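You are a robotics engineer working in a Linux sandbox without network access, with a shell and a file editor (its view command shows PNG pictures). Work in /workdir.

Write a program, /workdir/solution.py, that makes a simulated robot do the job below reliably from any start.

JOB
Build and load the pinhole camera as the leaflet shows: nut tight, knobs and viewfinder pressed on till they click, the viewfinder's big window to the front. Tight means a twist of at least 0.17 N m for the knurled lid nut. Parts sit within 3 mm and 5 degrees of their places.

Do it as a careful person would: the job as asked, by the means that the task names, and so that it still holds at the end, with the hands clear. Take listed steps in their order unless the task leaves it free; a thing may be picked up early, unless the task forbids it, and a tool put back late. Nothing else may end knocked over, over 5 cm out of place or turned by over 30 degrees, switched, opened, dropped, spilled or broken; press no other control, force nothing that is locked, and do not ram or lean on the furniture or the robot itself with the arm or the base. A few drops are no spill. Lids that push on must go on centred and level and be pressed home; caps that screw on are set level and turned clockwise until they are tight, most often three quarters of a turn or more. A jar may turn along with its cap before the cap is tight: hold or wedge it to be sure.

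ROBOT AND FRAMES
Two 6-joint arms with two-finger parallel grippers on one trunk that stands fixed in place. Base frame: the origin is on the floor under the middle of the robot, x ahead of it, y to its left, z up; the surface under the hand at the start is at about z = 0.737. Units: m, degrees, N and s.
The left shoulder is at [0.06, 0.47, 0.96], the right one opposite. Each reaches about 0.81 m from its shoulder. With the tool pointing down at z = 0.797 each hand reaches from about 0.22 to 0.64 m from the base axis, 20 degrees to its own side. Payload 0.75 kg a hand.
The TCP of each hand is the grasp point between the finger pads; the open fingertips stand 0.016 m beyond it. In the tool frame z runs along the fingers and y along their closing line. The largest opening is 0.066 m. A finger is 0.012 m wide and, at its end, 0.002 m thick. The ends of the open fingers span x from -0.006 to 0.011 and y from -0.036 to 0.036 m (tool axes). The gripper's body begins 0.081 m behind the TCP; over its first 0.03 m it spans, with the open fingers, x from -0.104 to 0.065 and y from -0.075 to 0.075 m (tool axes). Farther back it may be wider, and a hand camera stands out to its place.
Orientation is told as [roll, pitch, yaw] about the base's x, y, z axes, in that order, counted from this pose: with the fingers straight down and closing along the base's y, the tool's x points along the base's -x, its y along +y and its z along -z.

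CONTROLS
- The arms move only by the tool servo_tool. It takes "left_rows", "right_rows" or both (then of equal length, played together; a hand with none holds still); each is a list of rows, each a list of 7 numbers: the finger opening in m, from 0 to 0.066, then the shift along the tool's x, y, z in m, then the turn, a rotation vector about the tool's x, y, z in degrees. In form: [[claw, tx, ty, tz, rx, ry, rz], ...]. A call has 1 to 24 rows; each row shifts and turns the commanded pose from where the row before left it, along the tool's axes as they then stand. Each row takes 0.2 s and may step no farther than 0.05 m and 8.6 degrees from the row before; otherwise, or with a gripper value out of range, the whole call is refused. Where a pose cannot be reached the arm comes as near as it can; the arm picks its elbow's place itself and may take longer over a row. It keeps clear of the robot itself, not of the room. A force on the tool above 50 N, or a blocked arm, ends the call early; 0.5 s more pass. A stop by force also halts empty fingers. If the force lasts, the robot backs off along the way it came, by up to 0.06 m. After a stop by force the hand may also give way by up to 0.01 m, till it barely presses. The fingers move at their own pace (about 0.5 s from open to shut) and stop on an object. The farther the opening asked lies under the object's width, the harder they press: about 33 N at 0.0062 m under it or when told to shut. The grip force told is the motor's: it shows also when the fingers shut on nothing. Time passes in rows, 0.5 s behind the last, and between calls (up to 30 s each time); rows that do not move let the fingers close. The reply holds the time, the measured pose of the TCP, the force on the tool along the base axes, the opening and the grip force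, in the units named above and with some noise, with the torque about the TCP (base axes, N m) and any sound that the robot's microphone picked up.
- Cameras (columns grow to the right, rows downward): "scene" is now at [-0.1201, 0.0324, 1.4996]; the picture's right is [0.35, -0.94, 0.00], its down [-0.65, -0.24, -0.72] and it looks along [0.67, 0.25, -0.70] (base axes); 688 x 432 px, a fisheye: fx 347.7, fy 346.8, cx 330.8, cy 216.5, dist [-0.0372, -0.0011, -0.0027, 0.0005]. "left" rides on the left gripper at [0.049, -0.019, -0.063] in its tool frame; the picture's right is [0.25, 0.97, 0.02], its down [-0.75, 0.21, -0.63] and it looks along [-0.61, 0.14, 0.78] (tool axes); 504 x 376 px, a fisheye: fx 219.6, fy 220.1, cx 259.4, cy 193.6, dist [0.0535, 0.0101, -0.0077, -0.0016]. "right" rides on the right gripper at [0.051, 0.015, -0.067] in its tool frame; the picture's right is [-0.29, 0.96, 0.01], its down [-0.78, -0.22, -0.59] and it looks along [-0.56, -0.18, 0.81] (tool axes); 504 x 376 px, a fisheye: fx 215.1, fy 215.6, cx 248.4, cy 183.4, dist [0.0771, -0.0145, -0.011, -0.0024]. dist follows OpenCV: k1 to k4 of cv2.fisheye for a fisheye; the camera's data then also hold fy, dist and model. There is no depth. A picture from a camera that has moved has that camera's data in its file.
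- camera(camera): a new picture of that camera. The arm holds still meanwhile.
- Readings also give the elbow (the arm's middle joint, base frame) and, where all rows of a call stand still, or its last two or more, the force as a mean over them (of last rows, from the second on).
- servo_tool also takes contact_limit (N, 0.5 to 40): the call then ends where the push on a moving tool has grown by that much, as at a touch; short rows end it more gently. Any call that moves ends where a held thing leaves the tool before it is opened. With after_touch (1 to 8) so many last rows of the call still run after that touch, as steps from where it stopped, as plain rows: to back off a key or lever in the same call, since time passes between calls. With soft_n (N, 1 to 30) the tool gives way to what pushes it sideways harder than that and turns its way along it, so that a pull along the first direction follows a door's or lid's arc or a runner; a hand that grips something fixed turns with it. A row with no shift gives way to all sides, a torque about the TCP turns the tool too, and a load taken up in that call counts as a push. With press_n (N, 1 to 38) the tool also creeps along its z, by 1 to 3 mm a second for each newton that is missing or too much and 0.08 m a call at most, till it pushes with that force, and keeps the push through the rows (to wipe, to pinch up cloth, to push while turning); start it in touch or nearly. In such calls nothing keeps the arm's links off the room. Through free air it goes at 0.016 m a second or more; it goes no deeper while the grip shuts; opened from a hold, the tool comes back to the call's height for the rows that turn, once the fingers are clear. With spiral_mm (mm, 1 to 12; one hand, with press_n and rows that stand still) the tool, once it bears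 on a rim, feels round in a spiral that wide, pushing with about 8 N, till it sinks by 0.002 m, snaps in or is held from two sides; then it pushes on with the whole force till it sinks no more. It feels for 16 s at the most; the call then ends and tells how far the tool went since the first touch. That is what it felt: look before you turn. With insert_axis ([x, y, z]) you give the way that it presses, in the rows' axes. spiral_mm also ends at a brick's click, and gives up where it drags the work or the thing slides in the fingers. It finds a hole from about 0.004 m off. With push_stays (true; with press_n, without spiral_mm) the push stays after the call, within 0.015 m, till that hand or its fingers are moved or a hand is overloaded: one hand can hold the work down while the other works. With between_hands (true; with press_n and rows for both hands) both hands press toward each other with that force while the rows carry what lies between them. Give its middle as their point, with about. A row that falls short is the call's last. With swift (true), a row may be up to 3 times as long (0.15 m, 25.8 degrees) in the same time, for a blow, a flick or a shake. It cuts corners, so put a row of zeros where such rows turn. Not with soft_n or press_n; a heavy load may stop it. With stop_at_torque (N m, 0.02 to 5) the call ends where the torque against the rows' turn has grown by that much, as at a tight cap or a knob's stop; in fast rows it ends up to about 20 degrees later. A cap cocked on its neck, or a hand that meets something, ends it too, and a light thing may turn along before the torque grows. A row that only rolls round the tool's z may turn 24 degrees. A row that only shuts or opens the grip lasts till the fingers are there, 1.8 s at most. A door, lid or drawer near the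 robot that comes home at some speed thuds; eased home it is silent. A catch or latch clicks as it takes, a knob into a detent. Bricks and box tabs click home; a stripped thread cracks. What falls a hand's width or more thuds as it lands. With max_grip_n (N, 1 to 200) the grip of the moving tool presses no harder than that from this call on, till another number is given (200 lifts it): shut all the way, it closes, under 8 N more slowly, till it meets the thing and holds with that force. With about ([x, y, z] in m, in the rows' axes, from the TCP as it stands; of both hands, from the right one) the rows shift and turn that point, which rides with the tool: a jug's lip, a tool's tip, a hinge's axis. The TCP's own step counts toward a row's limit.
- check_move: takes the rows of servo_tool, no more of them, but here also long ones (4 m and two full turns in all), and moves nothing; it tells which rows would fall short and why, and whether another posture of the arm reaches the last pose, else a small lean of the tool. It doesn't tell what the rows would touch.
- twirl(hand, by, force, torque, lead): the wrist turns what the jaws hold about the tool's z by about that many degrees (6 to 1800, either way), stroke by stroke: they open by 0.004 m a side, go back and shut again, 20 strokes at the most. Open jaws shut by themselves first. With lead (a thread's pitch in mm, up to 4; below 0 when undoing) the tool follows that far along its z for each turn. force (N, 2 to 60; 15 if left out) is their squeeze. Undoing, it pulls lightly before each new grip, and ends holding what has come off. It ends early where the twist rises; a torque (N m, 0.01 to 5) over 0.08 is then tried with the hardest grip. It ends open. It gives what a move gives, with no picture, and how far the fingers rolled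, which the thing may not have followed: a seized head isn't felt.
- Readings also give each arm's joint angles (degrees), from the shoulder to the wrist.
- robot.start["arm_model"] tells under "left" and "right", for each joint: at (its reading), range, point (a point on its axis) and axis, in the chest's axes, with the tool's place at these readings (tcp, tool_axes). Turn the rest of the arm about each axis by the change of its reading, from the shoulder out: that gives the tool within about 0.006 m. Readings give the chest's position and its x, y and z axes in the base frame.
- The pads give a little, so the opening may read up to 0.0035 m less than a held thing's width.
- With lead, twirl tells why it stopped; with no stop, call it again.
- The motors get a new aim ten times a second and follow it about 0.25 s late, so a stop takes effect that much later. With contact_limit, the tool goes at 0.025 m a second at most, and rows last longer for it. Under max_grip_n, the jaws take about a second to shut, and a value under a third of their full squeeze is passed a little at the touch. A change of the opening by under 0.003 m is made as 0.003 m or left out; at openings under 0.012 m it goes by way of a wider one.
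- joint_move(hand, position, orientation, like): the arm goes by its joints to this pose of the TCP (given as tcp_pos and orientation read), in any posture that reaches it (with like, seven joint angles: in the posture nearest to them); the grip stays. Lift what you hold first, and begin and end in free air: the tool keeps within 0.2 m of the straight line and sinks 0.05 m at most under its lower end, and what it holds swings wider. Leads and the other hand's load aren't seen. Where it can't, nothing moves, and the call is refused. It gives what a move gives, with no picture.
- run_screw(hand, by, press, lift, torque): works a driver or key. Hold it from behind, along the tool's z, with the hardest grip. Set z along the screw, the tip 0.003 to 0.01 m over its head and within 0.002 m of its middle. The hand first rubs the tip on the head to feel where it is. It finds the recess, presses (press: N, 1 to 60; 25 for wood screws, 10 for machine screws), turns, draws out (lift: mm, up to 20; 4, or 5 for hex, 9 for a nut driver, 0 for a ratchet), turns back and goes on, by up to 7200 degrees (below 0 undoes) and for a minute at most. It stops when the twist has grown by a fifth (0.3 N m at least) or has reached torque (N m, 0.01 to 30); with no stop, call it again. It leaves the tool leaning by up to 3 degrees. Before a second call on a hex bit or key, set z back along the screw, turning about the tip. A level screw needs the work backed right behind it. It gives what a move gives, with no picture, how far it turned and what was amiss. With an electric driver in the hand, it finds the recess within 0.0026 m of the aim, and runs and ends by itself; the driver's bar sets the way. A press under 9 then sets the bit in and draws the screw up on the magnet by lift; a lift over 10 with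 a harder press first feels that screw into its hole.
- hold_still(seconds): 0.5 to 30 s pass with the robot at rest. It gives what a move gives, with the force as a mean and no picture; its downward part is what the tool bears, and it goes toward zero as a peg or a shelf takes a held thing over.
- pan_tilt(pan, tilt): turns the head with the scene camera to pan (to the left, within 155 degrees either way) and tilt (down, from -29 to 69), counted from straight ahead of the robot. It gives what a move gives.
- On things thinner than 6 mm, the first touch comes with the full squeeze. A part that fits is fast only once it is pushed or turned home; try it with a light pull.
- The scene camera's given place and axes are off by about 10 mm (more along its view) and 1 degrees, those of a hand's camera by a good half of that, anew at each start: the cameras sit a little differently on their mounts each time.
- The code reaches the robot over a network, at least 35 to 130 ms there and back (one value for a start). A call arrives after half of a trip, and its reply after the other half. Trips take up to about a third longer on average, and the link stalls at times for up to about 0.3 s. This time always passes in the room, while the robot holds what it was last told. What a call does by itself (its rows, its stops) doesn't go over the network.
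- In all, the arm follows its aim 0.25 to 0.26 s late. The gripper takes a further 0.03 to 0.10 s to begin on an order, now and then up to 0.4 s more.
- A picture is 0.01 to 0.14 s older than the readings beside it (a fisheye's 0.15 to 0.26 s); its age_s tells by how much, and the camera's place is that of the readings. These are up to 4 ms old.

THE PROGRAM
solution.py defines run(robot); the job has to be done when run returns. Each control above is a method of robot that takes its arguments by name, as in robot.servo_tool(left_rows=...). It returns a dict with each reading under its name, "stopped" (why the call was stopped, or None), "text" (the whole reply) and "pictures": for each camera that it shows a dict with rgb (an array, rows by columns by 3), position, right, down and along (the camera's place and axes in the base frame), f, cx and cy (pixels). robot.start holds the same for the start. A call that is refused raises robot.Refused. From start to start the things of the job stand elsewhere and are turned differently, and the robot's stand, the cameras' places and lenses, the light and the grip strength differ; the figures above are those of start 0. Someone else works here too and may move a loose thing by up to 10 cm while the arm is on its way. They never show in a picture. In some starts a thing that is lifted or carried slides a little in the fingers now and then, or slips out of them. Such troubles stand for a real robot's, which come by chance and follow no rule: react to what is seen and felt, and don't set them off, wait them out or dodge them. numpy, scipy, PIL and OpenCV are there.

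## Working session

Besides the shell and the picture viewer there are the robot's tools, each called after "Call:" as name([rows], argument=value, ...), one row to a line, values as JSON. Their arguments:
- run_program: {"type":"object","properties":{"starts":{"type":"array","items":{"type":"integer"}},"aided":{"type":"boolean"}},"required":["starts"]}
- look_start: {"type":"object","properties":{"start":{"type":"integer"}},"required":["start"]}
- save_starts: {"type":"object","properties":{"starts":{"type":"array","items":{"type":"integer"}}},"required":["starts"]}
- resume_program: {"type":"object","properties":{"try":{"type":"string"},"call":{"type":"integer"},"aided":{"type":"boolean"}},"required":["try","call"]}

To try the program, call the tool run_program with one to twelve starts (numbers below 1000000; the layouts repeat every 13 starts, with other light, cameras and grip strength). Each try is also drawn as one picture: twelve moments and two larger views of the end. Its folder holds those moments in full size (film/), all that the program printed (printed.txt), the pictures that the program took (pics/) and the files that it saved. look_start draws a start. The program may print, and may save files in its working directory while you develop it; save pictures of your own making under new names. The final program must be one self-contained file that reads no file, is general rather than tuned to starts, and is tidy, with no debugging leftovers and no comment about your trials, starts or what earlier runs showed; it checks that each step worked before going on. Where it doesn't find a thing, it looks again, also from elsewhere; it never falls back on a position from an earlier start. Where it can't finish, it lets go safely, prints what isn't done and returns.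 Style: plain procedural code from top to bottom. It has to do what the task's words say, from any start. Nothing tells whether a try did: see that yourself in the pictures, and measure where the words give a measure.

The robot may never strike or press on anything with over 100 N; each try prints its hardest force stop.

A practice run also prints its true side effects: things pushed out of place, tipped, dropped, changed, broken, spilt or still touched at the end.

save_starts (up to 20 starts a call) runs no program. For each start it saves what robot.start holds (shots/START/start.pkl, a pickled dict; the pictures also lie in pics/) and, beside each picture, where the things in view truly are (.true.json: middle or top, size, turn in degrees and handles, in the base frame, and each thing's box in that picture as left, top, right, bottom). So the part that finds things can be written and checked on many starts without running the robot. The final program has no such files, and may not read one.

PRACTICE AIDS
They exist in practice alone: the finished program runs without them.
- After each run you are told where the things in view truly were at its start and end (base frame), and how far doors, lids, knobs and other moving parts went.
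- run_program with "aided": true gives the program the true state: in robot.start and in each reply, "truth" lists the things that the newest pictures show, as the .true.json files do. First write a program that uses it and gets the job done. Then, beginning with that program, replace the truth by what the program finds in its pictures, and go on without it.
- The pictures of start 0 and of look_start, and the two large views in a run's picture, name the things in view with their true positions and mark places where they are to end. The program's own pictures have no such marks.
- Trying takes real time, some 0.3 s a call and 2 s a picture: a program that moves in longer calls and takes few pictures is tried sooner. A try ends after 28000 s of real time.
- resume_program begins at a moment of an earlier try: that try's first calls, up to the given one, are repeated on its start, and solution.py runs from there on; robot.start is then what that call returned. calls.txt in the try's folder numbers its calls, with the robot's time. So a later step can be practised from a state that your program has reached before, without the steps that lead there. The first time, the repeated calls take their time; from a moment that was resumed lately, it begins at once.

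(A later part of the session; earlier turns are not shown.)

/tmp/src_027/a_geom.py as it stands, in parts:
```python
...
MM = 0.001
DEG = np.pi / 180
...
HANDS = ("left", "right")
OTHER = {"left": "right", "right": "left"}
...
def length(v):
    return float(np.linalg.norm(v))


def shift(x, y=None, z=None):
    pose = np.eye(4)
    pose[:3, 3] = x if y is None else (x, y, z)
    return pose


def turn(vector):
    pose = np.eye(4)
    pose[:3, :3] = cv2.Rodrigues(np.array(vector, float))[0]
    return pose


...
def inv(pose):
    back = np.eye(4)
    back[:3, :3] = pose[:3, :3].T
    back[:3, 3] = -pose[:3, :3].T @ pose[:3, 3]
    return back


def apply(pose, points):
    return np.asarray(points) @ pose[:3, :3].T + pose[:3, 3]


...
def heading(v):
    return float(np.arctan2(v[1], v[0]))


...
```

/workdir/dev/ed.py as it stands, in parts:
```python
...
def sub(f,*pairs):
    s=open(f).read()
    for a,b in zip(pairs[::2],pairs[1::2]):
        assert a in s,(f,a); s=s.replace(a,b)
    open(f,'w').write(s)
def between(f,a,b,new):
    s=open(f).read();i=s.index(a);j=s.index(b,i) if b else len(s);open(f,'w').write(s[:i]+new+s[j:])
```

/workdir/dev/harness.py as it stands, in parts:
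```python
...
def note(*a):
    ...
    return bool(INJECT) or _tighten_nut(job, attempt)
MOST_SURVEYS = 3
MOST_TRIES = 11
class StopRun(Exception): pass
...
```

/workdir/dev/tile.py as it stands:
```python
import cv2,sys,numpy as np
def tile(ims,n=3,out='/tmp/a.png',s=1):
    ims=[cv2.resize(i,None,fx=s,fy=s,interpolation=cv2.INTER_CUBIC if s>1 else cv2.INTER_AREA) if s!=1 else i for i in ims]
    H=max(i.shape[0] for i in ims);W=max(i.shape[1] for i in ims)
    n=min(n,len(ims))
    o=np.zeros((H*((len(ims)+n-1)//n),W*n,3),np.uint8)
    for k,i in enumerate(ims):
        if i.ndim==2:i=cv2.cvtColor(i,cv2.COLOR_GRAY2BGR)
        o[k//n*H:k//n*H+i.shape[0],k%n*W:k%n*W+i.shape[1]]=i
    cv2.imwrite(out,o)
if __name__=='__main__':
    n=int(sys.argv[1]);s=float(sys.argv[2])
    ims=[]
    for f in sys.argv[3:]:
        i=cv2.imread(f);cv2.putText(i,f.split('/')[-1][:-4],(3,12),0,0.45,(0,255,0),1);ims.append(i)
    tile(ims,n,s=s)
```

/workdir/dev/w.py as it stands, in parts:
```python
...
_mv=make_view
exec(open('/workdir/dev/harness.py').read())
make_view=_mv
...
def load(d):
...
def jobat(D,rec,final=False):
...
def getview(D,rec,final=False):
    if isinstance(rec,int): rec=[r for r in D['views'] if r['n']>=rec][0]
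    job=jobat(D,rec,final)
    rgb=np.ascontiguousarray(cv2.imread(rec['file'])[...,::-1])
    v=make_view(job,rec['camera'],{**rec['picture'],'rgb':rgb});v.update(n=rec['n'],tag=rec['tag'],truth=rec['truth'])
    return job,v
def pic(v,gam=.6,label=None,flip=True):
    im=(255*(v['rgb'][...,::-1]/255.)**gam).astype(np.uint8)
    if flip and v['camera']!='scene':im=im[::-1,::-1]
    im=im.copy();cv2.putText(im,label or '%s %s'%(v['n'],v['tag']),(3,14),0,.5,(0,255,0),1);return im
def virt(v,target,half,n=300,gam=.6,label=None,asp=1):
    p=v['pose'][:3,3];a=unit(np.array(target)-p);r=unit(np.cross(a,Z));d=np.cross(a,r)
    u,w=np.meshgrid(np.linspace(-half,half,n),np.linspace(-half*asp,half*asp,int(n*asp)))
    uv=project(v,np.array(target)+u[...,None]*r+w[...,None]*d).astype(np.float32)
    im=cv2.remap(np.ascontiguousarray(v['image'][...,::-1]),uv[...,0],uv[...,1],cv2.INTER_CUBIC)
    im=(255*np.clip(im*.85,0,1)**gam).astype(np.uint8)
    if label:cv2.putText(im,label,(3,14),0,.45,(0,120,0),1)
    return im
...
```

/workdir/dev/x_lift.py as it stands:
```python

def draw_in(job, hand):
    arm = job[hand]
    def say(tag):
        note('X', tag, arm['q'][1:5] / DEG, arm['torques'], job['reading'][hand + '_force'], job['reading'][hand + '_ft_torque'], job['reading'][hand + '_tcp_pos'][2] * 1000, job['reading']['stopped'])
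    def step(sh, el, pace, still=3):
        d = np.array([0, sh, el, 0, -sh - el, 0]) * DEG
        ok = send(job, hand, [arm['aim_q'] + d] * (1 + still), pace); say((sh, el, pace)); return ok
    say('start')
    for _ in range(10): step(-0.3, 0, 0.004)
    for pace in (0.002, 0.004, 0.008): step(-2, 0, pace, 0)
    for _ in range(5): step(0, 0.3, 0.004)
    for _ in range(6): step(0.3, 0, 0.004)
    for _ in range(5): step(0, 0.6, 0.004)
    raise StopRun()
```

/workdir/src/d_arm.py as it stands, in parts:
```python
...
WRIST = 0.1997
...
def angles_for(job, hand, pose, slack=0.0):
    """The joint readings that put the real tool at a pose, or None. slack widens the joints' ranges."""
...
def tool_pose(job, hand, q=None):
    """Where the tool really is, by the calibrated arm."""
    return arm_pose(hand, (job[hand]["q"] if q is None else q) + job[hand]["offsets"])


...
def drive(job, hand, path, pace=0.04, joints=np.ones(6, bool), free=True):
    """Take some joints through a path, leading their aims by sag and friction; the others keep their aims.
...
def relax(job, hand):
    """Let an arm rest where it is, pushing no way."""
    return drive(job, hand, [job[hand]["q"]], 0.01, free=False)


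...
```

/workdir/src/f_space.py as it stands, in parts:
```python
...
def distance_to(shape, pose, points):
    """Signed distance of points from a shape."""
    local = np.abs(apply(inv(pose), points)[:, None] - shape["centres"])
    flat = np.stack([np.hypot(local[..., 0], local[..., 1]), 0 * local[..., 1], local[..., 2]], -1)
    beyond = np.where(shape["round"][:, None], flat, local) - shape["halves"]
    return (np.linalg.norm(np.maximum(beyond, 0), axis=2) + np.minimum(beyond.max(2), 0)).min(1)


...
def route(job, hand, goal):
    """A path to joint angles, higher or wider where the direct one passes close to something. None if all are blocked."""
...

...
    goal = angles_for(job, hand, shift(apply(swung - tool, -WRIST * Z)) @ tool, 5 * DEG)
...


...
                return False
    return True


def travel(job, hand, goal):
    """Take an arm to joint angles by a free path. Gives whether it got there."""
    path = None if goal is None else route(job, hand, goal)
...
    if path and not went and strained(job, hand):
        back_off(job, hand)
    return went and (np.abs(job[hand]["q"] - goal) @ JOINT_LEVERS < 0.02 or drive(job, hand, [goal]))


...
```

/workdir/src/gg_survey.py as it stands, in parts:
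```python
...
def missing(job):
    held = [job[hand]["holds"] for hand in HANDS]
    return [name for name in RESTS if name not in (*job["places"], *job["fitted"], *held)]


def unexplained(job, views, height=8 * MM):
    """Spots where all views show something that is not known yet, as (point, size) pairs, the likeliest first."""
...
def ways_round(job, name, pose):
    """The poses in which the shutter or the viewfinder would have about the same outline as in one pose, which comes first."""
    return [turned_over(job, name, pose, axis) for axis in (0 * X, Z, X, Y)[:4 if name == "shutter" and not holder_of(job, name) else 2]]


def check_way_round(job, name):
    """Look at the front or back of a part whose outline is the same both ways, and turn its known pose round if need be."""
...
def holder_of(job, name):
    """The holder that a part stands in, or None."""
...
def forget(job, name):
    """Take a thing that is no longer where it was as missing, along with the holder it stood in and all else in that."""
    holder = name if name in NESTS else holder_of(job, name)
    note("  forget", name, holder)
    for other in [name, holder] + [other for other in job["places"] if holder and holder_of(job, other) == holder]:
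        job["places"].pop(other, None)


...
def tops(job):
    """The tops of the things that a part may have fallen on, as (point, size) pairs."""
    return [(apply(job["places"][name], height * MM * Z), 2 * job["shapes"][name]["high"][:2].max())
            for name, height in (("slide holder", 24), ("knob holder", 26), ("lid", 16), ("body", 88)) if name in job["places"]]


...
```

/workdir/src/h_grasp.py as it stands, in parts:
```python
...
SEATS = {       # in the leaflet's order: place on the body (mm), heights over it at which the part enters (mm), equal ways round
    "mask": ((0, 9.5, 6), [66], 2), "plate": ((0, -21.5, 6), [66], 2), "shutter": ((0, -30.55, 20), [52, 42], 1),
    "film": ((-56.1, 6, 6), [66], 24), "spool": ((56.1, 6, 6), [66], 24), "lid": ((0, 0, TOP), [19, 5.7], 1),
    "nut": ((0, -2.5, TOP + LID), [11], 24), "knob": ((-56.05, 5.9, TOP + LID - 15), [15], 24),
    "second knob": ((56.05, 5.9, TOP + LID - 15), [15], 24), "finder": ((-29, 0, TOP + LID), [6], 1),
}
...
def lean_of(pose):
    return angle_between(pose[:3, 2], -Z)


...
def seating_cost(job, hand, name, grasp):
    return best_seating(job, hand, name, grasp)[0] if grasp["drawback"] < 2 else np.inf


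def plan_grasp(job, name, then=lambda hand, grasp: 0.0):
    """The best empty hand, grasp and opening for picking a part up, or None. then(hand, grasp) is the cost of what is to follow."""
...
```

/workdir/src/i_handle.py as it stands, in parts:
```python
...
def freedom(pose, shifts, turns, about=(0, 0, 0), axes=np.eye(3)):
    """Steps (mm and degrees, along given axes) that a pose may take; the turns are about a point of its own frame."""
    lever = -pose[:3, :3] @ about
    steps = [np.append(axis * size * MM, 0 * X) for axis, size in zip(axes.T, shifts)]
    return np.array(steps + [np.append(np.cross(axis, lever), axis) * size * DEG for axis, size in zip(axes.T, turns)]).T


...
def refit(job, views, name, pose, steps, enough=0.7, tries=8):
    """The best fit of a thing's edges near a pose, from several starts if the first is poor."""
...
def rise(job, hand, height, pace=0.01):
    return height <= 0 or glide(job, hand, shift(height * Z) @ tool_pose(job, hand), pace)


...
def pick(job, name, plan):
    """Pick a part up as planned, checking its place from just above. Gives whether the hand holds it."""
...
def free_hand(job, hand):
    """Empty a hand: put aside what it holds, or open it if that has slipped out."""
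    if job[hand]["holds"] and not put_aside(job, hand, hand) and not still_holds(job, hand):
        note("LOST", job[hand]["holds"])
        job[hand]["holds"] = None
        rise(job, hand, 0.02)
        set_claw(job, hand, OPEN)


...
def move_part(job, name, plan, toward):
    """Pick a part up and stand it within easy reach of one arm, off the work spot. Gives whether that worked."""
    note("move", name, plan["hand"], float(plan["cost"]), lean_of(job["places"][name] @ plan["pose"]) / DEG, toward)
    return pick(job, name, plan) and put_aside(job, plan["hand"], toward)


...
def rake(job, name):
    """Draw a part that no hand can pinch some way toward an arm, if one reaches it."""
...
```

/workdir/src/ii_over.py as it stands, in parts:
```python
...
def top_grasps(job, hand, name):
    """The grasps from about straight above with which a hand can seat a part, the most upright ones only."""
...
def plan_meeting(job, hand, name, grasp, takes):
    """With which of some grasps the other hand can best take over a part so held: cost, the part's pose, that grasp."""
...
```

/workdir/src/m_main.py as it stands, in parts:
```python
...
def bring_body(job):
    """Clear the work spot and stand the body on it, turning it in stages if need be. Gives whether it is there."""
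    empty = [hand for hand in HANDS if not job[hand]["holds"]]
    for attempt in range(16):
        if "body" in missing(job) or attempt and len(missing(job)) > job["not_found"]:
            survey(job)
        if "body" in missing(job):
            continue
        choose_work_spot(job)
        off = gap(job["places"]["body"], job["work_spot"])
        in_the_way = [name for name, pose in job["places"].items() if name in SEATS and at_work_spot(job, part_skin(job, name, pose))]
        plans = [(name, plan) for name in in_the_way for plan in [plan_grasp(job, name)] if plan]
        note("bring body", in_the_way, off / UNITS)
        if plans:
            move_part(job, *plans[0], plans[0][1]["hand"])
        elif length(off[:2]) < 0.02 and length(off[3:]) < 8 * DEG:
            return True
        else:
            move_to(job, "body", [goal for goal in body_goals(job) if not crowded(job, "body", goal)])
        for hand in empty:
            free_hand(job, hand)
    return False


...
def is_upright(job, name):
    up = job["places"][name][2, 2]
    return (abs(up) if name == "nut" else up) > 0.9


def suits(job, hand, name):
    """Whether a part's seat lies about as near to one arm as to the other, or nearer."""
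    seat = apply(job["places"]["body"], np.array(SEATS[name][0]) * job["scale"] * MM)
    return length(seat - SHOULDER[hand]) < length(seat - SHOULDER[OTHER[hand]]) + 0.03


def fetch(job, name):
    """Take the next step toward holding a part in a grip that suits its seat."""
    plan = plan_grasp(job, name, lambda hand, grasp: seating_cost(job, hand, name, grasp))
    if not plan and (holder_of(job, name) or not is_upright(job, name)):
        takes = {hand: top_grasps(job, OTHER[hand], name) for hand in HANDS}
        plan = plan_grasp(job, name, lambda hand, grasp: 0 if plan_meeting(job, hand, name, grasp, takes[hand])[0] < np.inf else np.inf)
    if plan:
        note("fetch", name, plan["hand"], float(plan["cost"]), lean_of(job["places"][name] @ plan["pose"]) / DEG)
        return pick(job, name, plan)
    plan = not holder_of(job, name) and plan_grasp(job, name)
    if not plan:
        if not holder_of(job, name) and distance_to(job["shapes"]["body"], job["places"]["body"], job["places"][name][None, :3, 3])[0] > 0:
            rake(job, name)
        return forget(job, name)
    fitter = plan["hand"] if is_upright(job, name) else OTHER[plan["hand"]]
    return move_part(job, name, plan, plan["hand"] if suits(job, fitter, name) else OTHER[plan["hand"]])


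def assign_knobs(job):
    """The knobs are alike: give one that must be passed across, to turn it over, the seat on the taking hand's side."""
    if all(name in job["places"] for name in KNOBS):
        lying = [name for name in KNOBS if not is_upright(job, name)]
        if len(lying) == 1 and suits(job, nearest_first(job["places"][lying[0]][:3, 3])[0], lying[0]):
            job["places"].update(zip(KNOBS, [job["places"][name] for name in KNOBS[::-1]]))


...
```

```bash
cd /workdir && cat > /tmp/e.py <<'EOF'
exec(open('/workdir/dev/ed.py').read())
between('src/f_space.py','def draw_in','    if path and not went and strained','''def heave(job, hand, shoulder):
    """Raise the shoulder a little past an angle while the elbow lifts too, the tool keeping its direction, and let both rest."""
    q, tool = job[hand]["q"], tool_pose(job, hand)
    swung = tool_pose(job, hand, np.array([q[0], shoulder - 2.5 * DEG, q[2] - 2.5 * DEG, *q[3:]]))
    goal = angles_for(job, hand, shift(apply(swung - tool, -WRIST * Z)) @ tool, 5 * DEG)
    return goal is None or drive(job, hand, [(q + goal) / 2, goal], 0.008) and relax(job, hand)


def haul(job, hand, path):
    """Follow a path with the heavy body, in stairs: the friction of a shoulder that lifts over a slack elbow reads as a collision."""
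    for start, end in zip([job[hand]["q"]] + path, path):
        stairs = int(np.ceil((start[1] - end[1]) / (6 * DEG)))
        for q in np.linspace(start, end, max(stairs, 1) + 1)[1:] if np.any(start != end) else ():
            if not ((stairs <= 0 or heave(job, hand, q[1])) and drive(job, hand, [q], 0.012)):
                return False
    return True


def travel(job, hand, goal):
    """Take an arm to joint angles by a free path. Gives whether it got there."""
    path = None if goal is None else route(job, hand, goal)
    went = path is not None and (haul if job[hand]["holds"] == "body" else drive)(job, hand, path)
''')
sub('src/i_handle.py','            draw_in(job, hand)\n','')
EOF
python3 /tmp/e.py; sed -n 150,250p src/gg_survey.py
```

```text
    tone = tones(sample(cv2.GaussianBlur(view["image"], (0, 0), 0.8), pixels))
    squareness = min(1, 2 * abs(unit(eye - face.mean(0))[1])) ** 2
    if name == "shutter":
        return squareness * (eye[1] < 0) * np.clip((np.median(tone[:, 1]) - np.percentile(tone[:, 1], 3) - 0.22) / 0.12, -1, 1)
    return squareness * np.sign(eye[1]) / 2 * np.clip((np.percentile(tone[:, 0], 65) - np.percentile(tone[:, 0], 3) - 0.38) / 0.2, -1, 1)


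def ways_round(job, name, pose):
    """The poses in which the shutter or the viewfinder would have about the same outline as in one pose, which comes first."""
    return [turned_over(job, name, pose, axis) for axis in (0 * X, Z, X, Y)[:4 if name == "shutter" and not holder_of(job, name) else 2]]


def check_way_round(job, name):
    """Look at the front or back of a part whose outline is the same both ways, and turn its known pose round if need be."""
    pose = job["places"][name]
    evidence = np.array([20 * part_skin(job, name, way)[:, 2].min() for way in ways_round(job, name, pose)])
    for side, slope in ((10, 35), (-20, 45), (25, 25), (-5, 50)):
        view = look_near(job, apply(pose, job["shapes"][name]["high"] * 0.7 * Z), 0.15, slope * DEG, heading(pose[:, 1]) + side * DEG, (name,))
        found = view and refit(job, [view], name, pose, freedom(pose, (4, 4, 0.5), (0.1, 0.1, 1)))
        if found and found["share"] < SEEN and np.ptp(evidence) < 0.2:
            return forget(job, name)
        if found and found["share"] > SEEN:
            evidence += [facing_evidence(job, view, name, way) for way in ways_round(job, name, found["pose"])]
        note("  way round", name, evidence - evidence.min())
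        if np.sum(evidence > evidence.max() - 1.3) == 1:
            break
    job["places"][name] = ways_round(job, name, pose)[evidence.argmax()]


def holder_of(job, name):
    """The holder that a part stands in, or None."""
    for holder, (names, _) in NESTS.items():
        if name in names and name in job["places"] and holder in job["places"]:
            if distance_to(job["shapes"][holder], job["places"][holder], job["places"][name][None, :3, 3])[0] < 0:
                return holder
    return None


def forget(job, name):
    """Take a thing that is no longer where it was as missing, along with the holder it stood in and all else in that."""
    holder = name if name in NESTS else holder_of(job, name)
    note("  forget", name, holder)
    for other in [name, holder] + [other for other in job["places"] if holder and holder_of(job, other) == holder]:
        job["places"].pop(other, None)


def identify(job, spot, size, axis):
    """Look closely at a spot and place the missing thing that lies there. Gives its name or None, and the views taken.

    Unless it is surely seen standing on the table, a look from another side is added: it may have fallen and lean on something."""
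    names, spread = missing(job), 0.02 + 0.3 * size
    view = look_near(job, spot, 0.17 + 0.5 * size, 60 * DEG, axis)
    views, found = [view], view and recognise(job, view, names, spot, spread)
    plain = found and (found["name"] not in SEATS or found["name"] == "finder" or found["name"] not in SLIDES and found["share"] > SURE)
    if view and not plain and len(names) <= 3:
        views.append(look_near(job, spot, 0.17 + 0.3 * size, 50 * DEG, heading(spot - view["pose"][:3, 3]) + np.pi / 2))
        found = recognise_fallen(job, views, [name for name in names if name in SEATS], spot, spread, found) if views[1] else found
    note(" spot", spot / MM, size / MM, len(views), found and (found["name"], round(found["share"], 2), round(found["area"] * 1e6), round(float(found["pose"][2, 2]), 1)))
    if found:
        other_end_up = found["name"] in ("mask", "plate", "nut", *REELS) and found["pose"][2, 2] < 0
        job["places"][found["name"]] = turned_over(job, found["name"], found["pose"], X * other_end_up)
    return found and found["name"], [view for view in views if view]


def tops(job):
    """The tops of the things that a part may have fallen on, as (point, size) pairs."""
    return [(apply(job["places"][name], height * MM * Z), 2 * job["shapes"][name]["high"][:2].max())
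            for name, height in (("slide holder", 24), ("knob holder", 26), ("lid", 16), ("body", 88)) if name in job["places"]]


def survey(job):
    """Sweep the table with both hands' cameras, then take a close look at whatever is not known yet."""
    sought, views, tried = missing(job), [], []
    for hand in HANDS:
        rise(job, hand, max(0.0, job["table"] + 0.12 - tool_pose(job, hand)[2, 3]))
    job["unknown_height"] = UNKNOWN_HEIGHT
    for hand in sorted(HANDS, key=lambda hand: -np.abs(job[hand]["q"] - PARKED).max()):
        make_way(job, hand)
        for x, y in SWEEP + job["dice"].uniform(-0.02, 0.02, (len(SWEEP), 2)):
            views.append(look_at(job, hand, np.array([x, -SIDE[hand] * y, job["table"]]), 0.33, 62 * DEG, SIDE[hand] * 10 * DEG, ("body",), 0.03))
    views = [view for view in views if view]
    find_leaflet(job, [job["overview"], *views])
    for holder in set(NESTS) & set(job["places"]):
        see_into(job, holder)
    while missing(job) and len(tried) < 2 * len(sought) + 7:
        spots = unexplained(job, views)[:len(sought) + 3] + tops(job) * (len(sought) <= 3)
        spots = [(sum(length(spot - other) < 0.02 for other in tried), spot, size) for spot, size in spots]
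        visits, spot, size = min(spots, key=lambda option: option[0], default=(3, None, 0))
        if visits > 2:
            break
        name, close_views = identify(job, spot, size, job["dice"].uniform(0, np.pi) if visits else None)
        if name in NESTS:
            see_into(job, name)
        views += close_views
        tried += [] if name in job["places"] else [spot]
    job["unknown_height"] = 0.0
    for name in ("shutter", "finder"):
        if name in sought and name in job["places"]:
            check_way_round(job, name)
    job["not_found"] = len(missing(job))
    note("survey", missing(job), against_truth(job))
```

```bash
cd /workdir && sed -n 135,150p src/gg_survey.py; grep -h "way round finder" runs/02[5-9]_*/notes.txt | awk '{print $1,$5,$6,$7,$8}' | tr '\n' ';' | cut -c1-2500; echo; ./n 029_62 1 93 | grep -E "finder"; cat src/ii_over.py | sed -n 30,70p
```

```text
            job["places"][names[row]] = poses[row, column]


def facing_evidence(job, view, name, pose):
    """From -1 to 1: how well the face that a view shows of the shutter or the viewfinder agrees with a pose.

    The shutter has a light boss on its front; the viewfinder has a dark eyehole on its back, and an even window on its front."""
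    eye = apply(inv(pose), view["pose"][:3, 3])
    x, z = (np.mgrid[-8:8.1:0.5, 40:60:0.5] if name == "shutter" else np.mgrid[-5.5:5.6:0.5, 10.5:17.6:0.5]).reshape(2, -1)
    face = np.column_stack([x, 0 * x + np.sign(eye[1]) * (2 if name == "shutter" else 13), z]) * job["scale"] * MM
    pixels = project(view, apply(pose, face))
    fingers = ndimage.map_coordinates(view["fingers"], pixels.T[::-1], order=0, cval=np.inf)
    nearest = np.minimum(cast_all(view, surroundings(job, name), pixels)[0], fingers)
    if sample(view["free"], pixels).min() < 0.5 or np.any(nearest < np.linalg.norm(face - eye, axis=1) - 0.01):
        return 0.0
    tone = tones(sample(cv2.GaussianBlur(view["image"], (0, 0), 0.8), pixels))
92 44.2   ;86 -25.3   ;88 -23.7   ;90 -47.1   ;121 -30.3   ;125 -18.5   ;128 7.7   ;84 -57.1   ;83 48.1   ;85 87.3   ;82 18.9   ;85 32.7   ;88 44.3   ;83 74.5   ;79 71.9   ;91 -61.2   ;91 158   ;149 1   ;151 2   ;120 1   ;122 2   ;86 1   ;89 2   ;83 1   ;85 2   ;82 -1   ;84 -2   ;82 1   ;84 2   ;79 -1   ;82 -2   ;90 1   ;93 1.98   ;81 1   ;83 2   ;1342 1   ;1344 2   ;86 -1   ;88 -2   ;1376 -1   ;1379 -2   ;104 -1   ;106 -2   ;84 1   ;86 2   ;1374 -1   ;1376 -2   ;86 1   ;89 2   ;1602 0   ;1652 1   ;1654 1   ;1656 1   ;1658 1   ;83 1   ;86 2   ;1375 1   ;1377 2   ;86 [0. 1.]  ;88 [0. 2.]  ;78 [0. 1.]  ;80 [0. 2.]  ;124 [1. 0.]  ;126 [2. 0.]  ;78 [0. 1.]  ;80 [0. 2.]  ;101 [1. 0.]  ;103 [2. 0.]  ;78 [1. 0.]  ;80 [2. 0.]  ;81 [1. 0.]  ;83 [2. 0.]  ;83 [1. 0.]  ;86 [2. 0.]  ;95 [1. 0.]  ;98 [2. 0.]  ;90 [1. 0.]  ;92 [1.92 0. ] ;96 [0. 1.]  ;99 [0. 2.]  ;89 [1. 0.]  ;91 [2. 0.]  ;80 [1. 0.]  ;82 [2. 0.]  ;82 [1. 0.]  ;84 [2. 0.]  ;77 [1. 0.]  ;79 [2. 0.]  ;85 [1. 0.]  ;87 [2. 0.]  ;89 [0. 1.]  ;92 [0. 2.]  ;90 [1. 0.]  ;92 [2. 0.]  ;118 [1. 0.]  ;120 [2. 0.]  ;79 [0.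 1.]  ;81 [0. 2.]  ;109 [1. 0.]  ;111 [2. 0.]  ;82 [1. 0.]  ;84 [2. 0.]  ;87 [0. 1.]  ;90 [0. 2.]  ;85 [0. 0.]  ;88 [0. 0.]  ;91 [0. 0.]  ;93 [0. 0.]  ;

70 spot [642 140 757.6] 48.3 1 ('finder', 0.73, 549, 1.0)
85 way round finder [0 0]
88 way round finder [0 0]
91 way round finder [0 0]
93 way round finder [0 0]
93 survey [] ['WRONG finder 7 mm -179 deg']

def hand_over(job, hand):
    """Pass the held part to the other hand, in a grip that suits its seat. Gives whether that hand has it.

    A shutter whose boss now shows at another place than was thought stays in its hand, to be passed anew; that counts as well."""
    arm, taker, name = job[hand], OTHER[hand], job[hand]["holds"]
    _, pose, take = plan_meeting(job, hand, name, grasp_of(job, hand), top_grasps(job, taker, name))
    if pose is None or not make_way(job, hand) or not travel(job, hand, angles_for(job, hand, pose @ inv(arm["held"]))):
        return False
    relax(job, hand)
    facing = angles_for(job, taker, tool_pose(job, hand) @ arm["held"] @ take["pose"] @ shift(-0.04 * Z), 5 * DEG)
    views = look_round(job, taker, facing, (250, 165, 80), 4) if name == "shutter" else look_round(job, taker, facing)
    pose = tool_pose(job, hand) @ arm["held"]
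    found = views and refit(job, views, name, pose, freedom(pose, (4, 4, 4), (2, 2, 2), job["shapes"][name]["middle"]), 0.7, 20)
    note("  meeting", found and found["share"], found and gap(pose, found["pose"]) / UNITS, arm["q"] / DEG, job[taker]["q"] / DEG)
    if not found or found["share"] < SEEN or not still_holds(job, hand):
        return False
    if name == "shutter":
        ways = ways_round(job, name, found["pose"])
        evidence = [sum(facing_evidence(job, view, name, way) for view in views) for way in ways] + np.array([0.2, 0, 0, 0.1])
        note("  way round in hand", evidence)
        if evidence.argmax():
            arm["held"] = inv(tool_pose(job, hand)) @ ways[evidence.argmax()]
            return True
    goal = found["pose"] @ take["pose"] @ shift(-MM * Z)
    set_claw(job, taker, take["width"] + 0.022)
    taken = reach_to(job, taker, goal @ shift(-0.018 * Z)) and reach_to(job, taker, goal) and close_on(job, taker, name, take, found["pose"])
    job[taker]["taken_from"] = arm["taken_from"]
    leaving = hand if taken else taker
    job[leaving]["holds"] = None
    set_claw(job, leaving, OPEN)
    glide(job, leaving, tool_pose(job, leaving) @ shift(-0.05 * Z), 0.008)
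    return taken


MEETINGS = [(x, height, side, lean, spin) for x in (0.36, 0.44) for height in (0.2, 0.27) for side in (60, 90, 120)
            for lean in (30, 50, 70, 90) for spin in range(0, 360, 45)]
```

```bash
cd /workdir && cat > /tmp/t.py <<'EOF'
exec(open('/workdir/dev/w.py').read())
D=load('029_62');ims=[]
for r in D['views']:
    if 84<=r['n']<=93:
        job,v=getview(D,r);P=job['places']['finder']
        ims.append(virt(v,apply(P,0.012*Z),0.06,300,label=str(r['n'])))
        f=refit(job,[v],'finder',P,freedom(P,(4,4,.5),(.1,.1,1)))
        print(r['n'],v['camera'],apply(inv(P),v['pose'][:3,3])/MM,f['share'],f['count'])
print(P[:3,3],heading(P[:,1])/DEG,job['places']['body'][:3,3])
tile(ims,4)
EOF
python3 /tmp/t.py
```

```text
85 left [  46.42 -104.26  201.71] 0.643256017789947 130
88 left [-60.68 -65.83 132.35] 0.6735393928432901 171
91 left [  46.   -103.74  204.54] 0.651434144215549 172
93 left [ -19.97 -118.43  200.07] 0.7214398202958122 75
[0.65 0.14 0.75] 29.36893313580403 [0.54 0.09 0.75]
```

View /tmp/a.png

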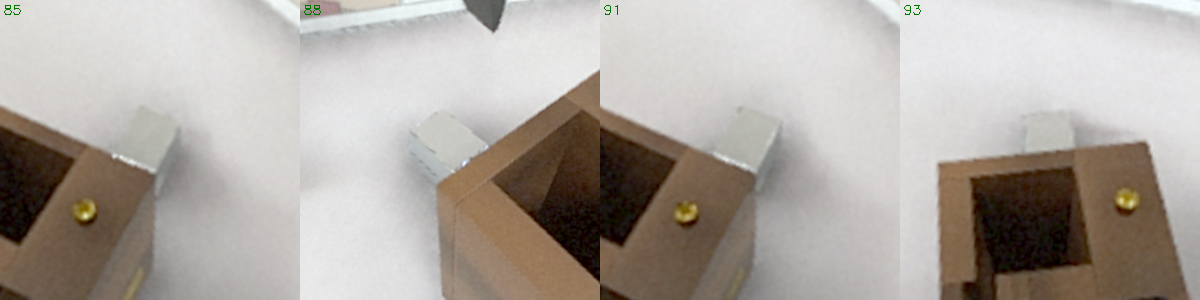

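```bash
cd /workdir && grep -n "def new_job" -A22 src/*.py | cut -d- -f3- | cut -c1-170; grep -n "def plan_grasp" -A26 src/h_grasp.py | cut -d- -f2-; grep -n "def missing" -A4 src/*.py | cut -d- -f3-; ./n 029_54 186 479 | cut -c1-120 | head -60
```

```text
src/e_look.py:169:def new_job(robot):
    """Everything that the program knows about the robot and the kit."""
    job = {"robot": robot, "table": TABLE, "leaflet": (0.8, 0, 0, 0.42), "calibration": np.zeros(26), "sightings": [],
           "unknown_height": UNKNOWN_HEIGHT, "stand": 0, "places": {}, "fitted": [], "sounds": [], "dice": np.random.default_rng(0)}
    set_scale(job, 1.0)
    for hand in HANDS:
        job[hand] = {"offsets": np.zeros(6), "mount": np.eye(4), "fingers_seen": False, "claw": OPEN, "holds": None,
                     "lead": -SAG, "play": PLAY, "way": np.zeros(6)}
    take_reading(job, robot.start)
    for hand in HANDS:
        view = make_view(job, hand, robot.start["pictures"][hand])
        mount = fit_fingers(view, inv(read_pose(robot.start, hand)) @ view["pose"])[1]
        job[hand].update(mount=mount, finger_mount=mount, fingers_seen=True)
        find_aim(job, hand)
    return job


142:def plan_grasp(job, name, then=lambda hand, grasp: 0.0):
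    """The best empty hand, grasp and opening for picking a part up, or None. then(hand, grasp) is the cost of what is to follow."""
    least, plan, pose = np.inf, None, job["places"][name]
    options = [(cost, hand, grasp) for hand in HANDS if not job[hand]["holds"] for cost, grasp in pick_options(job, hand, name, pose)]
    for cost, hand, grasp in sorted(options, key=lambda option: option[0]):
        if cost > least - 0.1:
            break
        crowding, opening = pick_opening(job, hand, name, pose, grasp)
        cost += crowding + (then(hand, grasp) if cost + crowding < least else 0)
        if cost < least:
            least, plan = cost, {**grasp, "hand": hand, "opening": opening, "cost": cost}
    return plan


def grasp_of(job, hand):
    return {"pose": inv(job[hand]["held"]), "width": job[hand]["held_width"]}
src/gg_survey.py:8:def missing(job):
    held = [job[hand]["holds"] for hand in HANDS]
    return [name for name in RESTS if name not in (*job["places"], *job["fitted"], *held)]


190 down 0.727 [0.7 0.7]
192 closed mask 2 3.18 [2.1 0.9 0.3]
194 came along 0.953 115 0.581 20.8
194 seat mask left True 0.027
195 REPLY servo_tool {'stopped in row 17 (left hand)': 'the held thing left the tool; the commanded pose is now the meas
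196 STRAINED left [0 0.3 -1.6]
196 LOST mask
220 place slide holder 0.849 250 [0.1 0.1 -0.2] [-0.2 -0.5 -0.1]
220 holder moved [-0.4 -1 0.3 -0.2 -0.8 -0.1]
220 nests slide holder ['mask'] [0]
226 spot [849 185 754.2] 82.9 2 None
226 spot [810 164 754.2] 36.6 1 None
231 spot [606 -220 754.2] 35.1 2 None
238 spot [705 203 754.2] 25.1 2 None
243 spot [738 140 754.2] 48.4 2 None
249 spot [729 215 754.2] 30.6 2 None
254 spot [390 44 754.2] 31.7 2 None
259 spot [828 -571 754.2] 35.4 2 None
265 spot [582 -187 754.2] 26.8 2 None
265 survey ['mask'] ['WRONG body 218 mm -18 deg']
285 place slide holder 0.852 291 [0 0 0] [-0.1 0.1 0]
285 holder moved [-0.8 0.3 0 -0.2 0.2 0.5]
285 nests slide holder ['mask'] [0]
291 spot [849 179 754.2] 67.3 2 None
296 spot [774 149 754.2] 49.4 2 None
302 spot [720 209 754.2] 27.3 2 None
306 spot [723 134 754.2] 62.1 2 None
310 spot [837 227 754.2] 25.5 2 None
316 spot [273 14 754.2] 35.9 2 None
323 spot [612 -223 754.2] 22.6 2 None
329 spot [585 -199 754.2] 20.1 2 None
336 spot [777 233 754.2] 18.5 2 None
336 survey ['mask'] ['WRONG body 218 mm -18 deg']
360 place slide holder 0.929 227 [0.6 0.1 0.1] [0 1 -0.4]
360 holder moved [0.6 0 -0.7 0.1 0.8 -0.3]
360 nests slide holder ['mask'] [0]
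366 spot [849 179 754.2] 62.1 2 None
372 spot [714 209 754.2] 33.4 2 None
377 spot [750 224 754.2] 38.1 2 None
382 spot [723 137 754.2] 59 2 None
387 spot [270 17 754.2] 35 2 None
395 spot [594 -217 754.2] 18.2 2 None
400 spot [582 -187 754.2] 27.3 2 None
406 spot [414 14 754.2] 14.4 2 None
413 spot [855 -580 754.2] 32.6 2 None
413 survey ['mask'] ['WRONG body 218 mm -18 deg']
432 place slide holder 0.878 282 [0.1 -0.1 -0.2] [-0.2 -0.6 0.1]
432 holder moved [-0.3 0.2 0.6 -0.2 -0.8 0.4]
432 nests slide holder ['mask'] [0]
436 spot [798 161 754.2] 70.9 2 None
440 spot [405 26 754.2] 34.7 2 None
448 spot [717 209 754.2] 25.8 2 None
454 spot [741 137 754.2] 53.2 2 None
460 spot [822 170 754.2] 39.6 2 None
466 spot [735 218 754.2] 32.2 2 None
474 spot [585 -196 754.2] 27.7 2 None
479 spot [276 20 754.2] 28.8 2 ('mask', 0.84, 432, -0.0)
479 survey [] ['WRONG body 218 mm -18 deg' 'WRONG mask 301 mm 14 deg']
479 cpu 153
```

```bash
cd /workdir && cat > /tmp/t.py <<'EOF'
exec(open('/workdir/dev/w.py').read())
D=load('029_54');ims=[]
last=None
for k,_,_,r in D['calls']:
    for t in r.get('truth') or []:
        if t['name']=='frame mask' and t['centre']!=last: print(k,t['centre'],t['tilt']);last=t['centre']
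print([k for k,_,_,r in D['calls'] if r.get('truth')][-3:])
for r in D['views']:
    if r['n'] in (477,478,479) or 196<r['n']<212:
        job,v=getview(D,r);ims.append(pic(v))
print(len(ims))
tile(ims[:4]+ims[-2:],3)
EOF
python3 /tmp/t.py
```

```text
1 [0.472, 0.257, 0.787] 0
[126, 127, 128]
6
```

View /tmp/a.png

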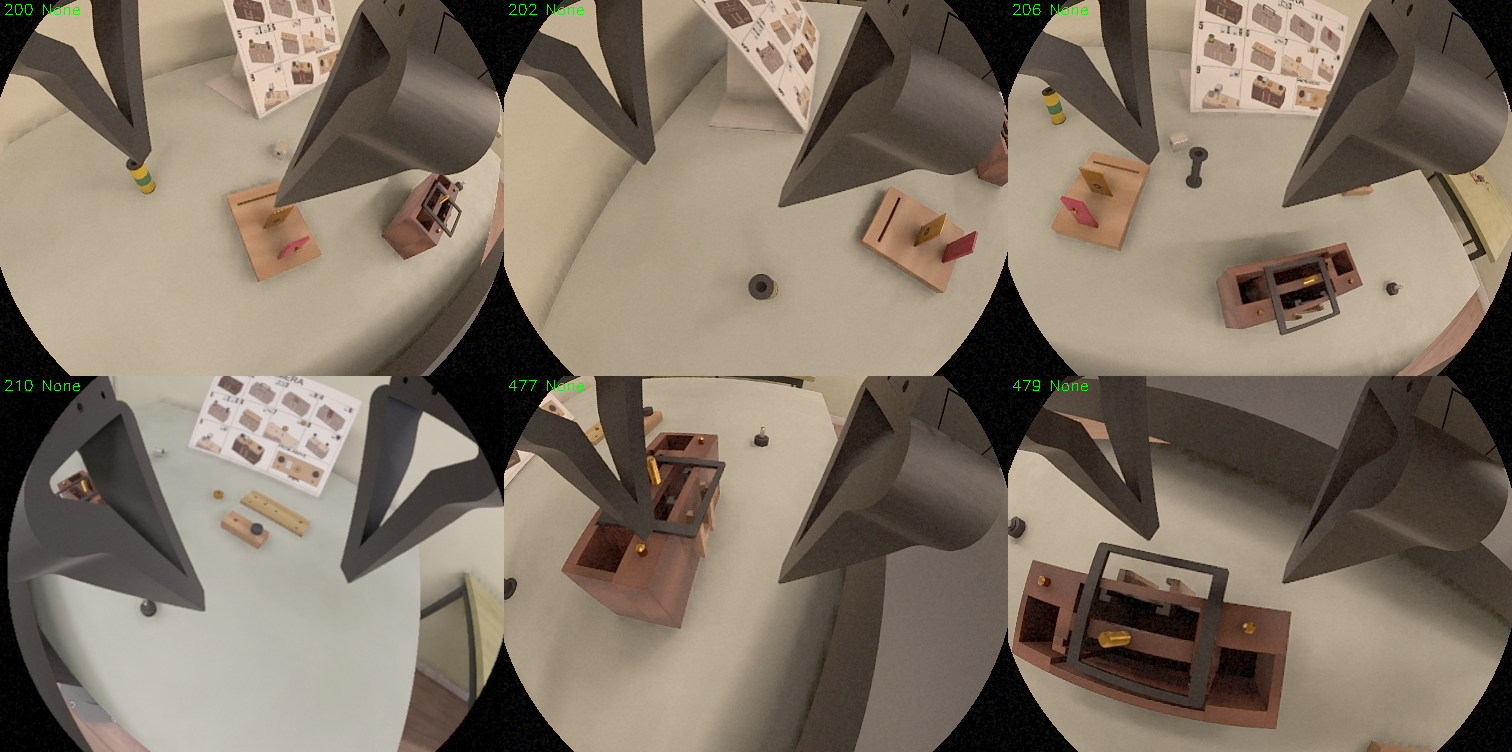

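```bash
cd /workdir && cat > /tmp/e.py <<'EOF'
exec(open('/workdir/dev/ed.py').read())
sub('src/gg_survey.py','''        spots = unexplained(job, views)[:len(sought) + 3] + tops(job) * (len(sought) <= 3)
        spots = [(sum(length(spot - other) < 0.02 for other in tried), spot, size) for spot, size in spots]
        visits, spot, size = min(spots, key=lambda option: option[0], default=(3, None, 0))
''','''        spots = unexplained(job, views)[:len(sought) + 4] + tops(job) * (len(sought) <= 3)
        spots = [(sum(length(spot - other) < 0.02 for other in tried), spot, size) for spot, size in spots]
        visits, spot, size = min(spots, key=lambda option: option[0] + remoteness(job, option[1]), default=(3, None, 0))
''',
'''def survey(job):''','''def remoteness(job, spot):
    """From 0 to 1.5: how far a spot lies from where the missing things were last."""
    return min(float(np.clip(length((spot - job["last_seen"].get(name, spot))[:2]) / 0.2 - 0.6, 0, 1.5)) for name in missing(job))


def survey(job):''',
'''    for name in ("shutter", "finder"):
        if name in sought and name in job["places"]:
            check_way_round(job, name)
''','''    job["either_way"] |= {"shutter", "finder"} & set(sought)
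''',
'''        job["places"].pop(other, None)

''','''        if other in job["places"]:
            job["last_seen"][other] = job["places"].pop(other)[:3, 3]

''',
'''        if np.sum(evidence > evidence.max() - 1.3) == 1:
            break
    job["places"][name] = ways_round(job, name, pose)[evidence.argmax()]
''','''        if np.sum(evidence > evidence.max() - 1.3) == 1:
            break
    job["places"][name] = ways_round(job, name, pose)[evidence.argmax()]
    if np.ptp(evidence) > 0.8 or len(evidence) > 2:         # a shutter that lies on its boss is checked again in the hand
        job["either_way"].remove(name)
''',
'''    for side, slope in ((10, 35), (-20, 45), (25, 25), (-5, 50)):''','''    for side, slope in job["dice"].uniform(-4, 4, (4, 2)) + ((10, 35), (-20, 45), (25, 25), (-5, 50)):''')
sub('src/e_look.py','''"fitted": [], "sounds": [], "dice": np.random.default_rng(0)}''','''"last_seen": {}, "either_way": set(), "fitted": [],
           "sounds": [], "dice": np.random.default_rng(0)}''')
sub('src/i_handle.py','''        job[hand]["holds"] = None
        rise(job, hand, 0.02)''','''        job["last_seen"][job[hand]["holds"]], job[hand]["holds"] = tool_pose(job, hand)[:3, 3], None
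        rise(job, hand, 0.02)''')
between('src/m_main.py','def fetch','def assign_knobs','''def bring_nearer(job, name):
    """Stand a part where it is easier to take or to see, or rake it that way."""
    plan = not holder_of(job, name) and plan_grasp(job, name)
    if plan:
        fitter = plan["hand"] if is_upright(job, name) else OTHER[plan["hand"]]
        return move_part(job, name, plan, plan["hand"] if suits(job, fitter, name) else OTHER[plan["hand"]])
    if not holder_of(job, name) and distance_to(job["shapes"]["body"], job["places"]["body"], job["places"][name][None, :3, 3])[0] > 0:
        rake(job, name)
    return forget(job, name)


def fetch(job, name):
    """Take the next step toward holding a part in a grip that suits its seat."""
    if name in job["either_way"]:
        check_way_round(job, name)
        return name in job["either_way"] and name in job["places"] and bring_nearer(job, name)
    plan = plan_grasp(job, name, lambda hand, grasp: seating_cost(job, hand, name, grasp))
    if not plan and (holder_of(job, name) or not is_upright(job, name)):
        takes = {hand: top_grasps(job, OTHER[hand], name) for hand in HANDS}
        plan = plan_grasp(job, name, lambda hand, grasp: 0 if plan_meeting(job, hand, name, grasp, takes[hand])[0] < np.inf else np.inf)
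    note("fetch", name, plan and (plan["hand"], round(float(plan["cost"]), 2), round(lean_of(job["places"][name] @ plan["pose"]) / DEG)))
    return pick(job, name, plan) if plan else bring_nearer(job, name)


''')
sub('src/m_main.py','''    for attempt in range(16):
        if "body" in missing(job) or''','''    for attempt in range(16):
        for hand in empty:
            free_hand(job, hand)
        if "body" in missing(job) or''','''        if "body" in missing(job):
            continue''','''        if "body" not in job["places"]:
            continue''','''        for hand in empty:
            free_hand(job, hand)
    return False''','''    return False''')
sub('dev/harness.py','MOST_SURVEYS = 3','MOST_SURVEYS = 4','MOST_TRIES = 11','MOST_TRIES = 12')
EOF
python3 /tmp/e.py; grep -n "def look_near" -A14 src/*.py | cut -d- -f3-;  ./n 029_48 1085 1160 | cut -c1-120 | head -70
```

```text
src/gg_survey.py:97:def look_near(job, point, distance, slope, axis=None, ignore=()):
    """Look at a point with the nearer hand, or else the other; if an axis (a heading) is given, along it from either end."""
    for hand in nearest_first(point):
        outward = heading(point - SHOULDER[hand])
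        make_way(job, hand)
        view = look_at(job, hand, point, distance, slope, None if axis is None else outward + wrap(2 * (axis - outward)) / 2, ignore, 0.012)
        if view:
            return view
    return None


def see_into(job, holder):
    """Find which of the missing parts stand in a holder."""
    names = [name for name in NESTS[holder][0] if name in missing(job)]
    pose = job["places"][holder]
1087 down -0.404 [0.8 0.7]
1089 closed second knob 19.5 21.2 [-1 0.3 -0.4]
1091 came along 0.913 259 0.548 19.1
1091 seat second knob right True 0
1100 sight 3 0.794 [0.3 1 0.9 -1.2 0.7 0]
1108 hover 7.63 [0.3 -0.2 0 0.1 0 0]
1109 rub -1.88 [0.4 -1.3 0.1] -3.87
1110 rub -4.65 [-0.4 -0.5 0.6] -2.11
1117 sight 3 0.879 [-1.2 -0.1 0.1 0 -2.4 0]
1117 entered [-0.4 0.4 8.9 1.5 0.9 -0.3] 14.4
1120 rub -0.905 [0 1.5 0.4] -2.46
1121 press 3 [-4.2 -6.2 6.6] [57.2 4 83.3]
1122 press 6 [0.1 -0.2 12.3] [57.4 4 83.3]
1123 press 9 [2.3 2.9 19.3] [57.3 4.2 83.4]
1124 press 12 [3.6 5 23.5] [57.4 4.2 83.4]
1125 press 15 [-2.7 -5.2 25.2] [57.5 4.3 83.5]
1126 press 18 [-4.8 -7.5 28.8] [57.6 4.3 83.5]
1127 press 21 [-6.3 -9.8 32.9] [57.4 4.2 83.3]
1128 press 24 [2.1 3.1 37.2] [57.6 4.9 81.5]
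1129 press 27 [-3.8 -7.5 35.9] [58.2 4 77.8]
1130 press 30 [4.4 5.6 41.9] [58.4 4.1 77.6]
1136 rub -3.58 [-2.1 -0.3 0.2] 3.7
1137 press 3 [13.1 16.7 0] [56.4 6.2 76.8]
1138 press 6 [12 15.9 3] [56.5 6.2 76.9]
1139 press 9 [-0.8 -3.5 1.9] [56.6 6 77.1]
1140 press 12 [10.9 13.8 11.1] [56.7 6.2 77]
1141 press 15 [8 10.2 14.4] [56.7 6.2 77.1]
1142 press 18 [0.9 -0.9 15.5] [56.8 6.3 77.2]
1143 press 21 [5.5 5.9 20.8] [57 6.3 77.2]
1144 press 24 [6.3 6.5 26.3] [57 6.5 77.2]
1145 press 27 [6.9 7.7 30.3] [57 6.6 77.1]
1146 press 30 [9.2 11 34.4] [57 6.7 77.1]
1147 press 33 [6.1 6.5 36.4] [57.1 6.8 77.1]
1148 press 36 [6 5.7 38.8] [57.3 6.7 76.8]
1149 REPLY servo_tool {'stopped in row 4 (right hand)': 'the force on the tool passed its limit at 50 N (the readings ar
1150 press 39 [-1 -0.8 1.6] [56 6.3 76.2]
1156 rub 0.72 [-0.6 1.1 -0.2] 4.43
1157 rub 0.483 [-1.8 -0.1 0.7] -1.88
1158 rub 0.399 [0.6 0.6 -0.8] -1.05
1159 rub 0.811 [-1.3 0.1 -0.3] -1.88
1160 rub 0.897 [0.6 0.7 -1.1] -2.04
```

```bash
cd /workdir && ./n 029_48 1050 1072 | grep -E "press|REPLY|FITTED" | cut -c1-120; cat > /tmp/t.py <<'EOF'
exec(open('/workdir/dev/w.py').read())
D=load('029_48');job=jobat(D,D['views'][-1]);print(job['scale'])
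last=None
for k,_,_,r in D['calls']:
    if 1100<=k<=1701:
        T=r.get('truth') or []
        b=[t for t in T if 'body' in t['name']];ks=[t for t in T if t['name']=='winding knob' and t['centre'][1]<0]
        if not b or not ks: continue
        b=b[0];B=shift(b['centre'])@turn(Z*b['yaw']*DEG)@shift(np.array([0,4,-45.5])*MM*job['scale'])
        want=np.array(SEATS['second knob'][0])*MM*job['scale']+job['shapes']['knob']['middle']
        o=np.round((apply(inv(B),ks[0]['centre'])-want)/MM).astype(int).tolist()+[ks[0]['tilt']]
        if o!=last and (k<1165 or abs(o[2]-last[2])>3): print(k,o,end='; ')
        last=o
print([ (t['name'],{a:b for a,b in t.items() if a not in('name','box')}) for t in D['calls'][-1][3]['truth']][:9])
EOF
python3 /tmp/t.py | cut -c1-3000; ./n 029_48 581 645 | tail -12 | cut -c1-120
```

```text
1066 press 3 [-2.7 -6.1 7.2] [-52.7 5 82.1]
1067 REPLY servo_tool {'heard': 'snap'}
1067 press 6 [-4.7 -11.7 9.6] [-53 5.5 81.1]
1072 FITTED knob TRUE off [-0.7 -0.1 0.8] yaw 107 tilt 0
0.9626584052512606
1100 [-2, 0, 27, 1]; 1101 [-2, 2, 27, 1]; 1102 [-1, 3, 22, 2]; 1103 [0, -1, 19, 1]; 1104 [0, 0, 19, 2]; 1106 [-1, 0, 18, 2]; 1107 [-1, 3, 24, 2]; 1108 [-1, 2, 23, 2]; 1109 [-1, 0, 14, 1]; 1110 [0, -1, 11, 2]; 1111 [0, -1, 10, 2]; 1120 [1, 0, 3, 2]; 1128 [1, 0, 3, 4]; 1129 [0, -1, 3, 2]; 1130 [0, -1, 3, 3]; 1131 [1, 0, 3, 2]; 1132 [-1, 0, 6, 3]; 1133 [0, 0, 4, 2]; 1135 [0, 0, 4, 3]; 1137 [0, 0, 3, 3]; 1139 [1, 0, 3, 3]; 1140 [0, 0, 3, 3]; 1142 [1, 0, 3, 3]; 1143 [0, 0, 3, 3]; 1148 [0, 0, 3, 4]; 1151 [1, 0, 3, 4]; 1152 [0, 0, 10, 4]; 1153 [0, 1, 10, 4]; 1155 [0, 1, 5, 4]; 1156 [0, 0, 9, 4]; 1157 [0, 0, 8, 3]; 1158 [-1, -1, 8, 3]; 1159 [0, -1, 8, 3]; 1160 [-1, 0, 9, 4]; 1161 [0, 1, 9, 3]; 1162 [0, 0, 5, 4]; 1163 [1, 0, 3, 4]; 1172 [-1, 0, 9, 4]; 1182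 [1, 0, 4, 3]; 1193 [2, -1, 36, 3]; 1195 [-1, 1, 34, 3]; 1204 [0, 1, 27, 1]; 1210 [0, -1, 12, 2]; 1220 [0, -2, 4, 2]; 1288 [157, -3, -48, 2]; 1289 [156, -5, -54, 2]; 1290 [156, -5, -63, 2]; 1304 [155, -5, -42, 0]; 1305 [0, -1, 29, 1]; 1314 [-1, 0, 22, 2]; 1316 [1, -1, 14, 2]; 1325 [1, -1, 28, 2]; 1337 [-2, 0, 21, 1]; 1339 [1, -1, 11, 1]; 1349 [1, -1, 3, 2]; 1411 [1, 0, 33, 3]; 1413 [-2, 0, 30, 3]; 1423 [0, 1, 22, 2]; 1428 [0, 1, 15, 2]; 1440 [0, -2, 4, 2]; 1506 [153, -1, -53, 4]; 1507 [152, 0, -63, 4]; 1521 [154, -2, -44, 1]; 1522 [1, -3, 31, 1]; 1532 [1, -1, 22, 1]; 1536 [-1, 0, 26, 1]; 1537 [-1, 1, 22, 1]; 1539 [1, -1, 12, 1]; 1550 [0, -1, 4, 2]; 1610 [1, -1, 34, 3]; 1619 [-1, 1, 27, 3]; 1623 [1, 0, 14, 3]; 1625 [0, -1, 10, 2]; 1635 [0, -1, 3, 2]; [('pinhole camera body', {'centre': [0.325, -0.006, 0.792], 'size': [0.146, 0.062, 0.088], 'yaw': -77.0, 'tilt': 0, 'foot_top_z': [0.747, 0.836]}), ('film roll', {'centre': [0.32, 0.051, 0.783], 'size': [0.024, 0.024, 0.06], 'yaw': 127.0, 'tilt': 0, 'foot_top_z': [0.753, 0.813]}), ('empty spool', {'centre': [0.348, -0.055, 0.783], 'size': [0.024, 0.024, 0.06], 'yaw': -144.0, 'tilt': 0, 'foot_top_z': [0.753, 0.813]}), ('frame mask', {'centre': [0.338, -0.003, 0.784], 'size': [0.068, 0.003, 0.062], 'yaw': -77.0, 'tilt': 0, 'foot_top_z': [0.753, 0.815]}), ('pinhole plate', {'centre': [0.308, -0.009, 0.784], 'size': [0.029, 0.002, 0.062], 'yaw': -77.0, 'tilt': 0, 'foot_top_z': [0.753, 0.815]}), ('shutter slide', {'centre': [0.298, -0.012, 0.8], 'size': [0.025, 0.009, 0.066], 'yaw': -77.0, 'tilt': 0, 'foot_top_z': [0.767, 0.833]}), ('camera lid', {'centre': [0.328, -0.005, 0.824], 'size': [0.146, 0.054, 0.014], 'yaw': -77.0, 'tilt': 0, 'foot_top_z': [0.817, 0.831]}), ('knurled lid nut', {'centre': [0.327, -0.005, 0.831], 'size': [0.021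, 0.021, 0.012], 'yaw': -75.0, 'tilt': 0, 'foot_top_z': [0.825, 0.837]}), ('winding knob', {'centre': [0.346, -0.056, 0.827], 'size': [0.021, 0.021, 0.027], 'yaw': -179.0, 'tilt': 2, 'foot_top_z': [0.813, 0.841]})]
607 hover 6.11 [0.4 0.2 0 -0.2 -0.3 0.1]
608 rub -3.79 [0.1 -0.8 0.2] -2.4
615 sight 3 0.851 [0.1 0 -0.5 0.2 0.1 0]
615 entered [1.4 -2 56.4 -0.7 -0.3 -0.1] 63.5
619 lower 45.8 [0.3 -0.6 45.2 -0.3 0 -0.2] -2.23
620 lower 35.2 [0.2 -1.1 34.4 -0.1 0.1 -0.1] -2.38
621 lower 24.6 [0.2 -1 24.8 0 0.2 0.1] -2.5
622 lower 14 [-0.2 -0.7 14.1 0 0.1 0.1] -2.51
636 place body 0.7 418 [0.1 0.5 -0.6] [-0.1 0 0.1]
645 place body 0.752 381 [0 -0.2 0.1] [-0.1 0 0]
645 FITTED spool TRUE off [-1.9 1.4 -0.8] yaw -66 tilt 0
645 move lid right 3.09 30.1 right
```

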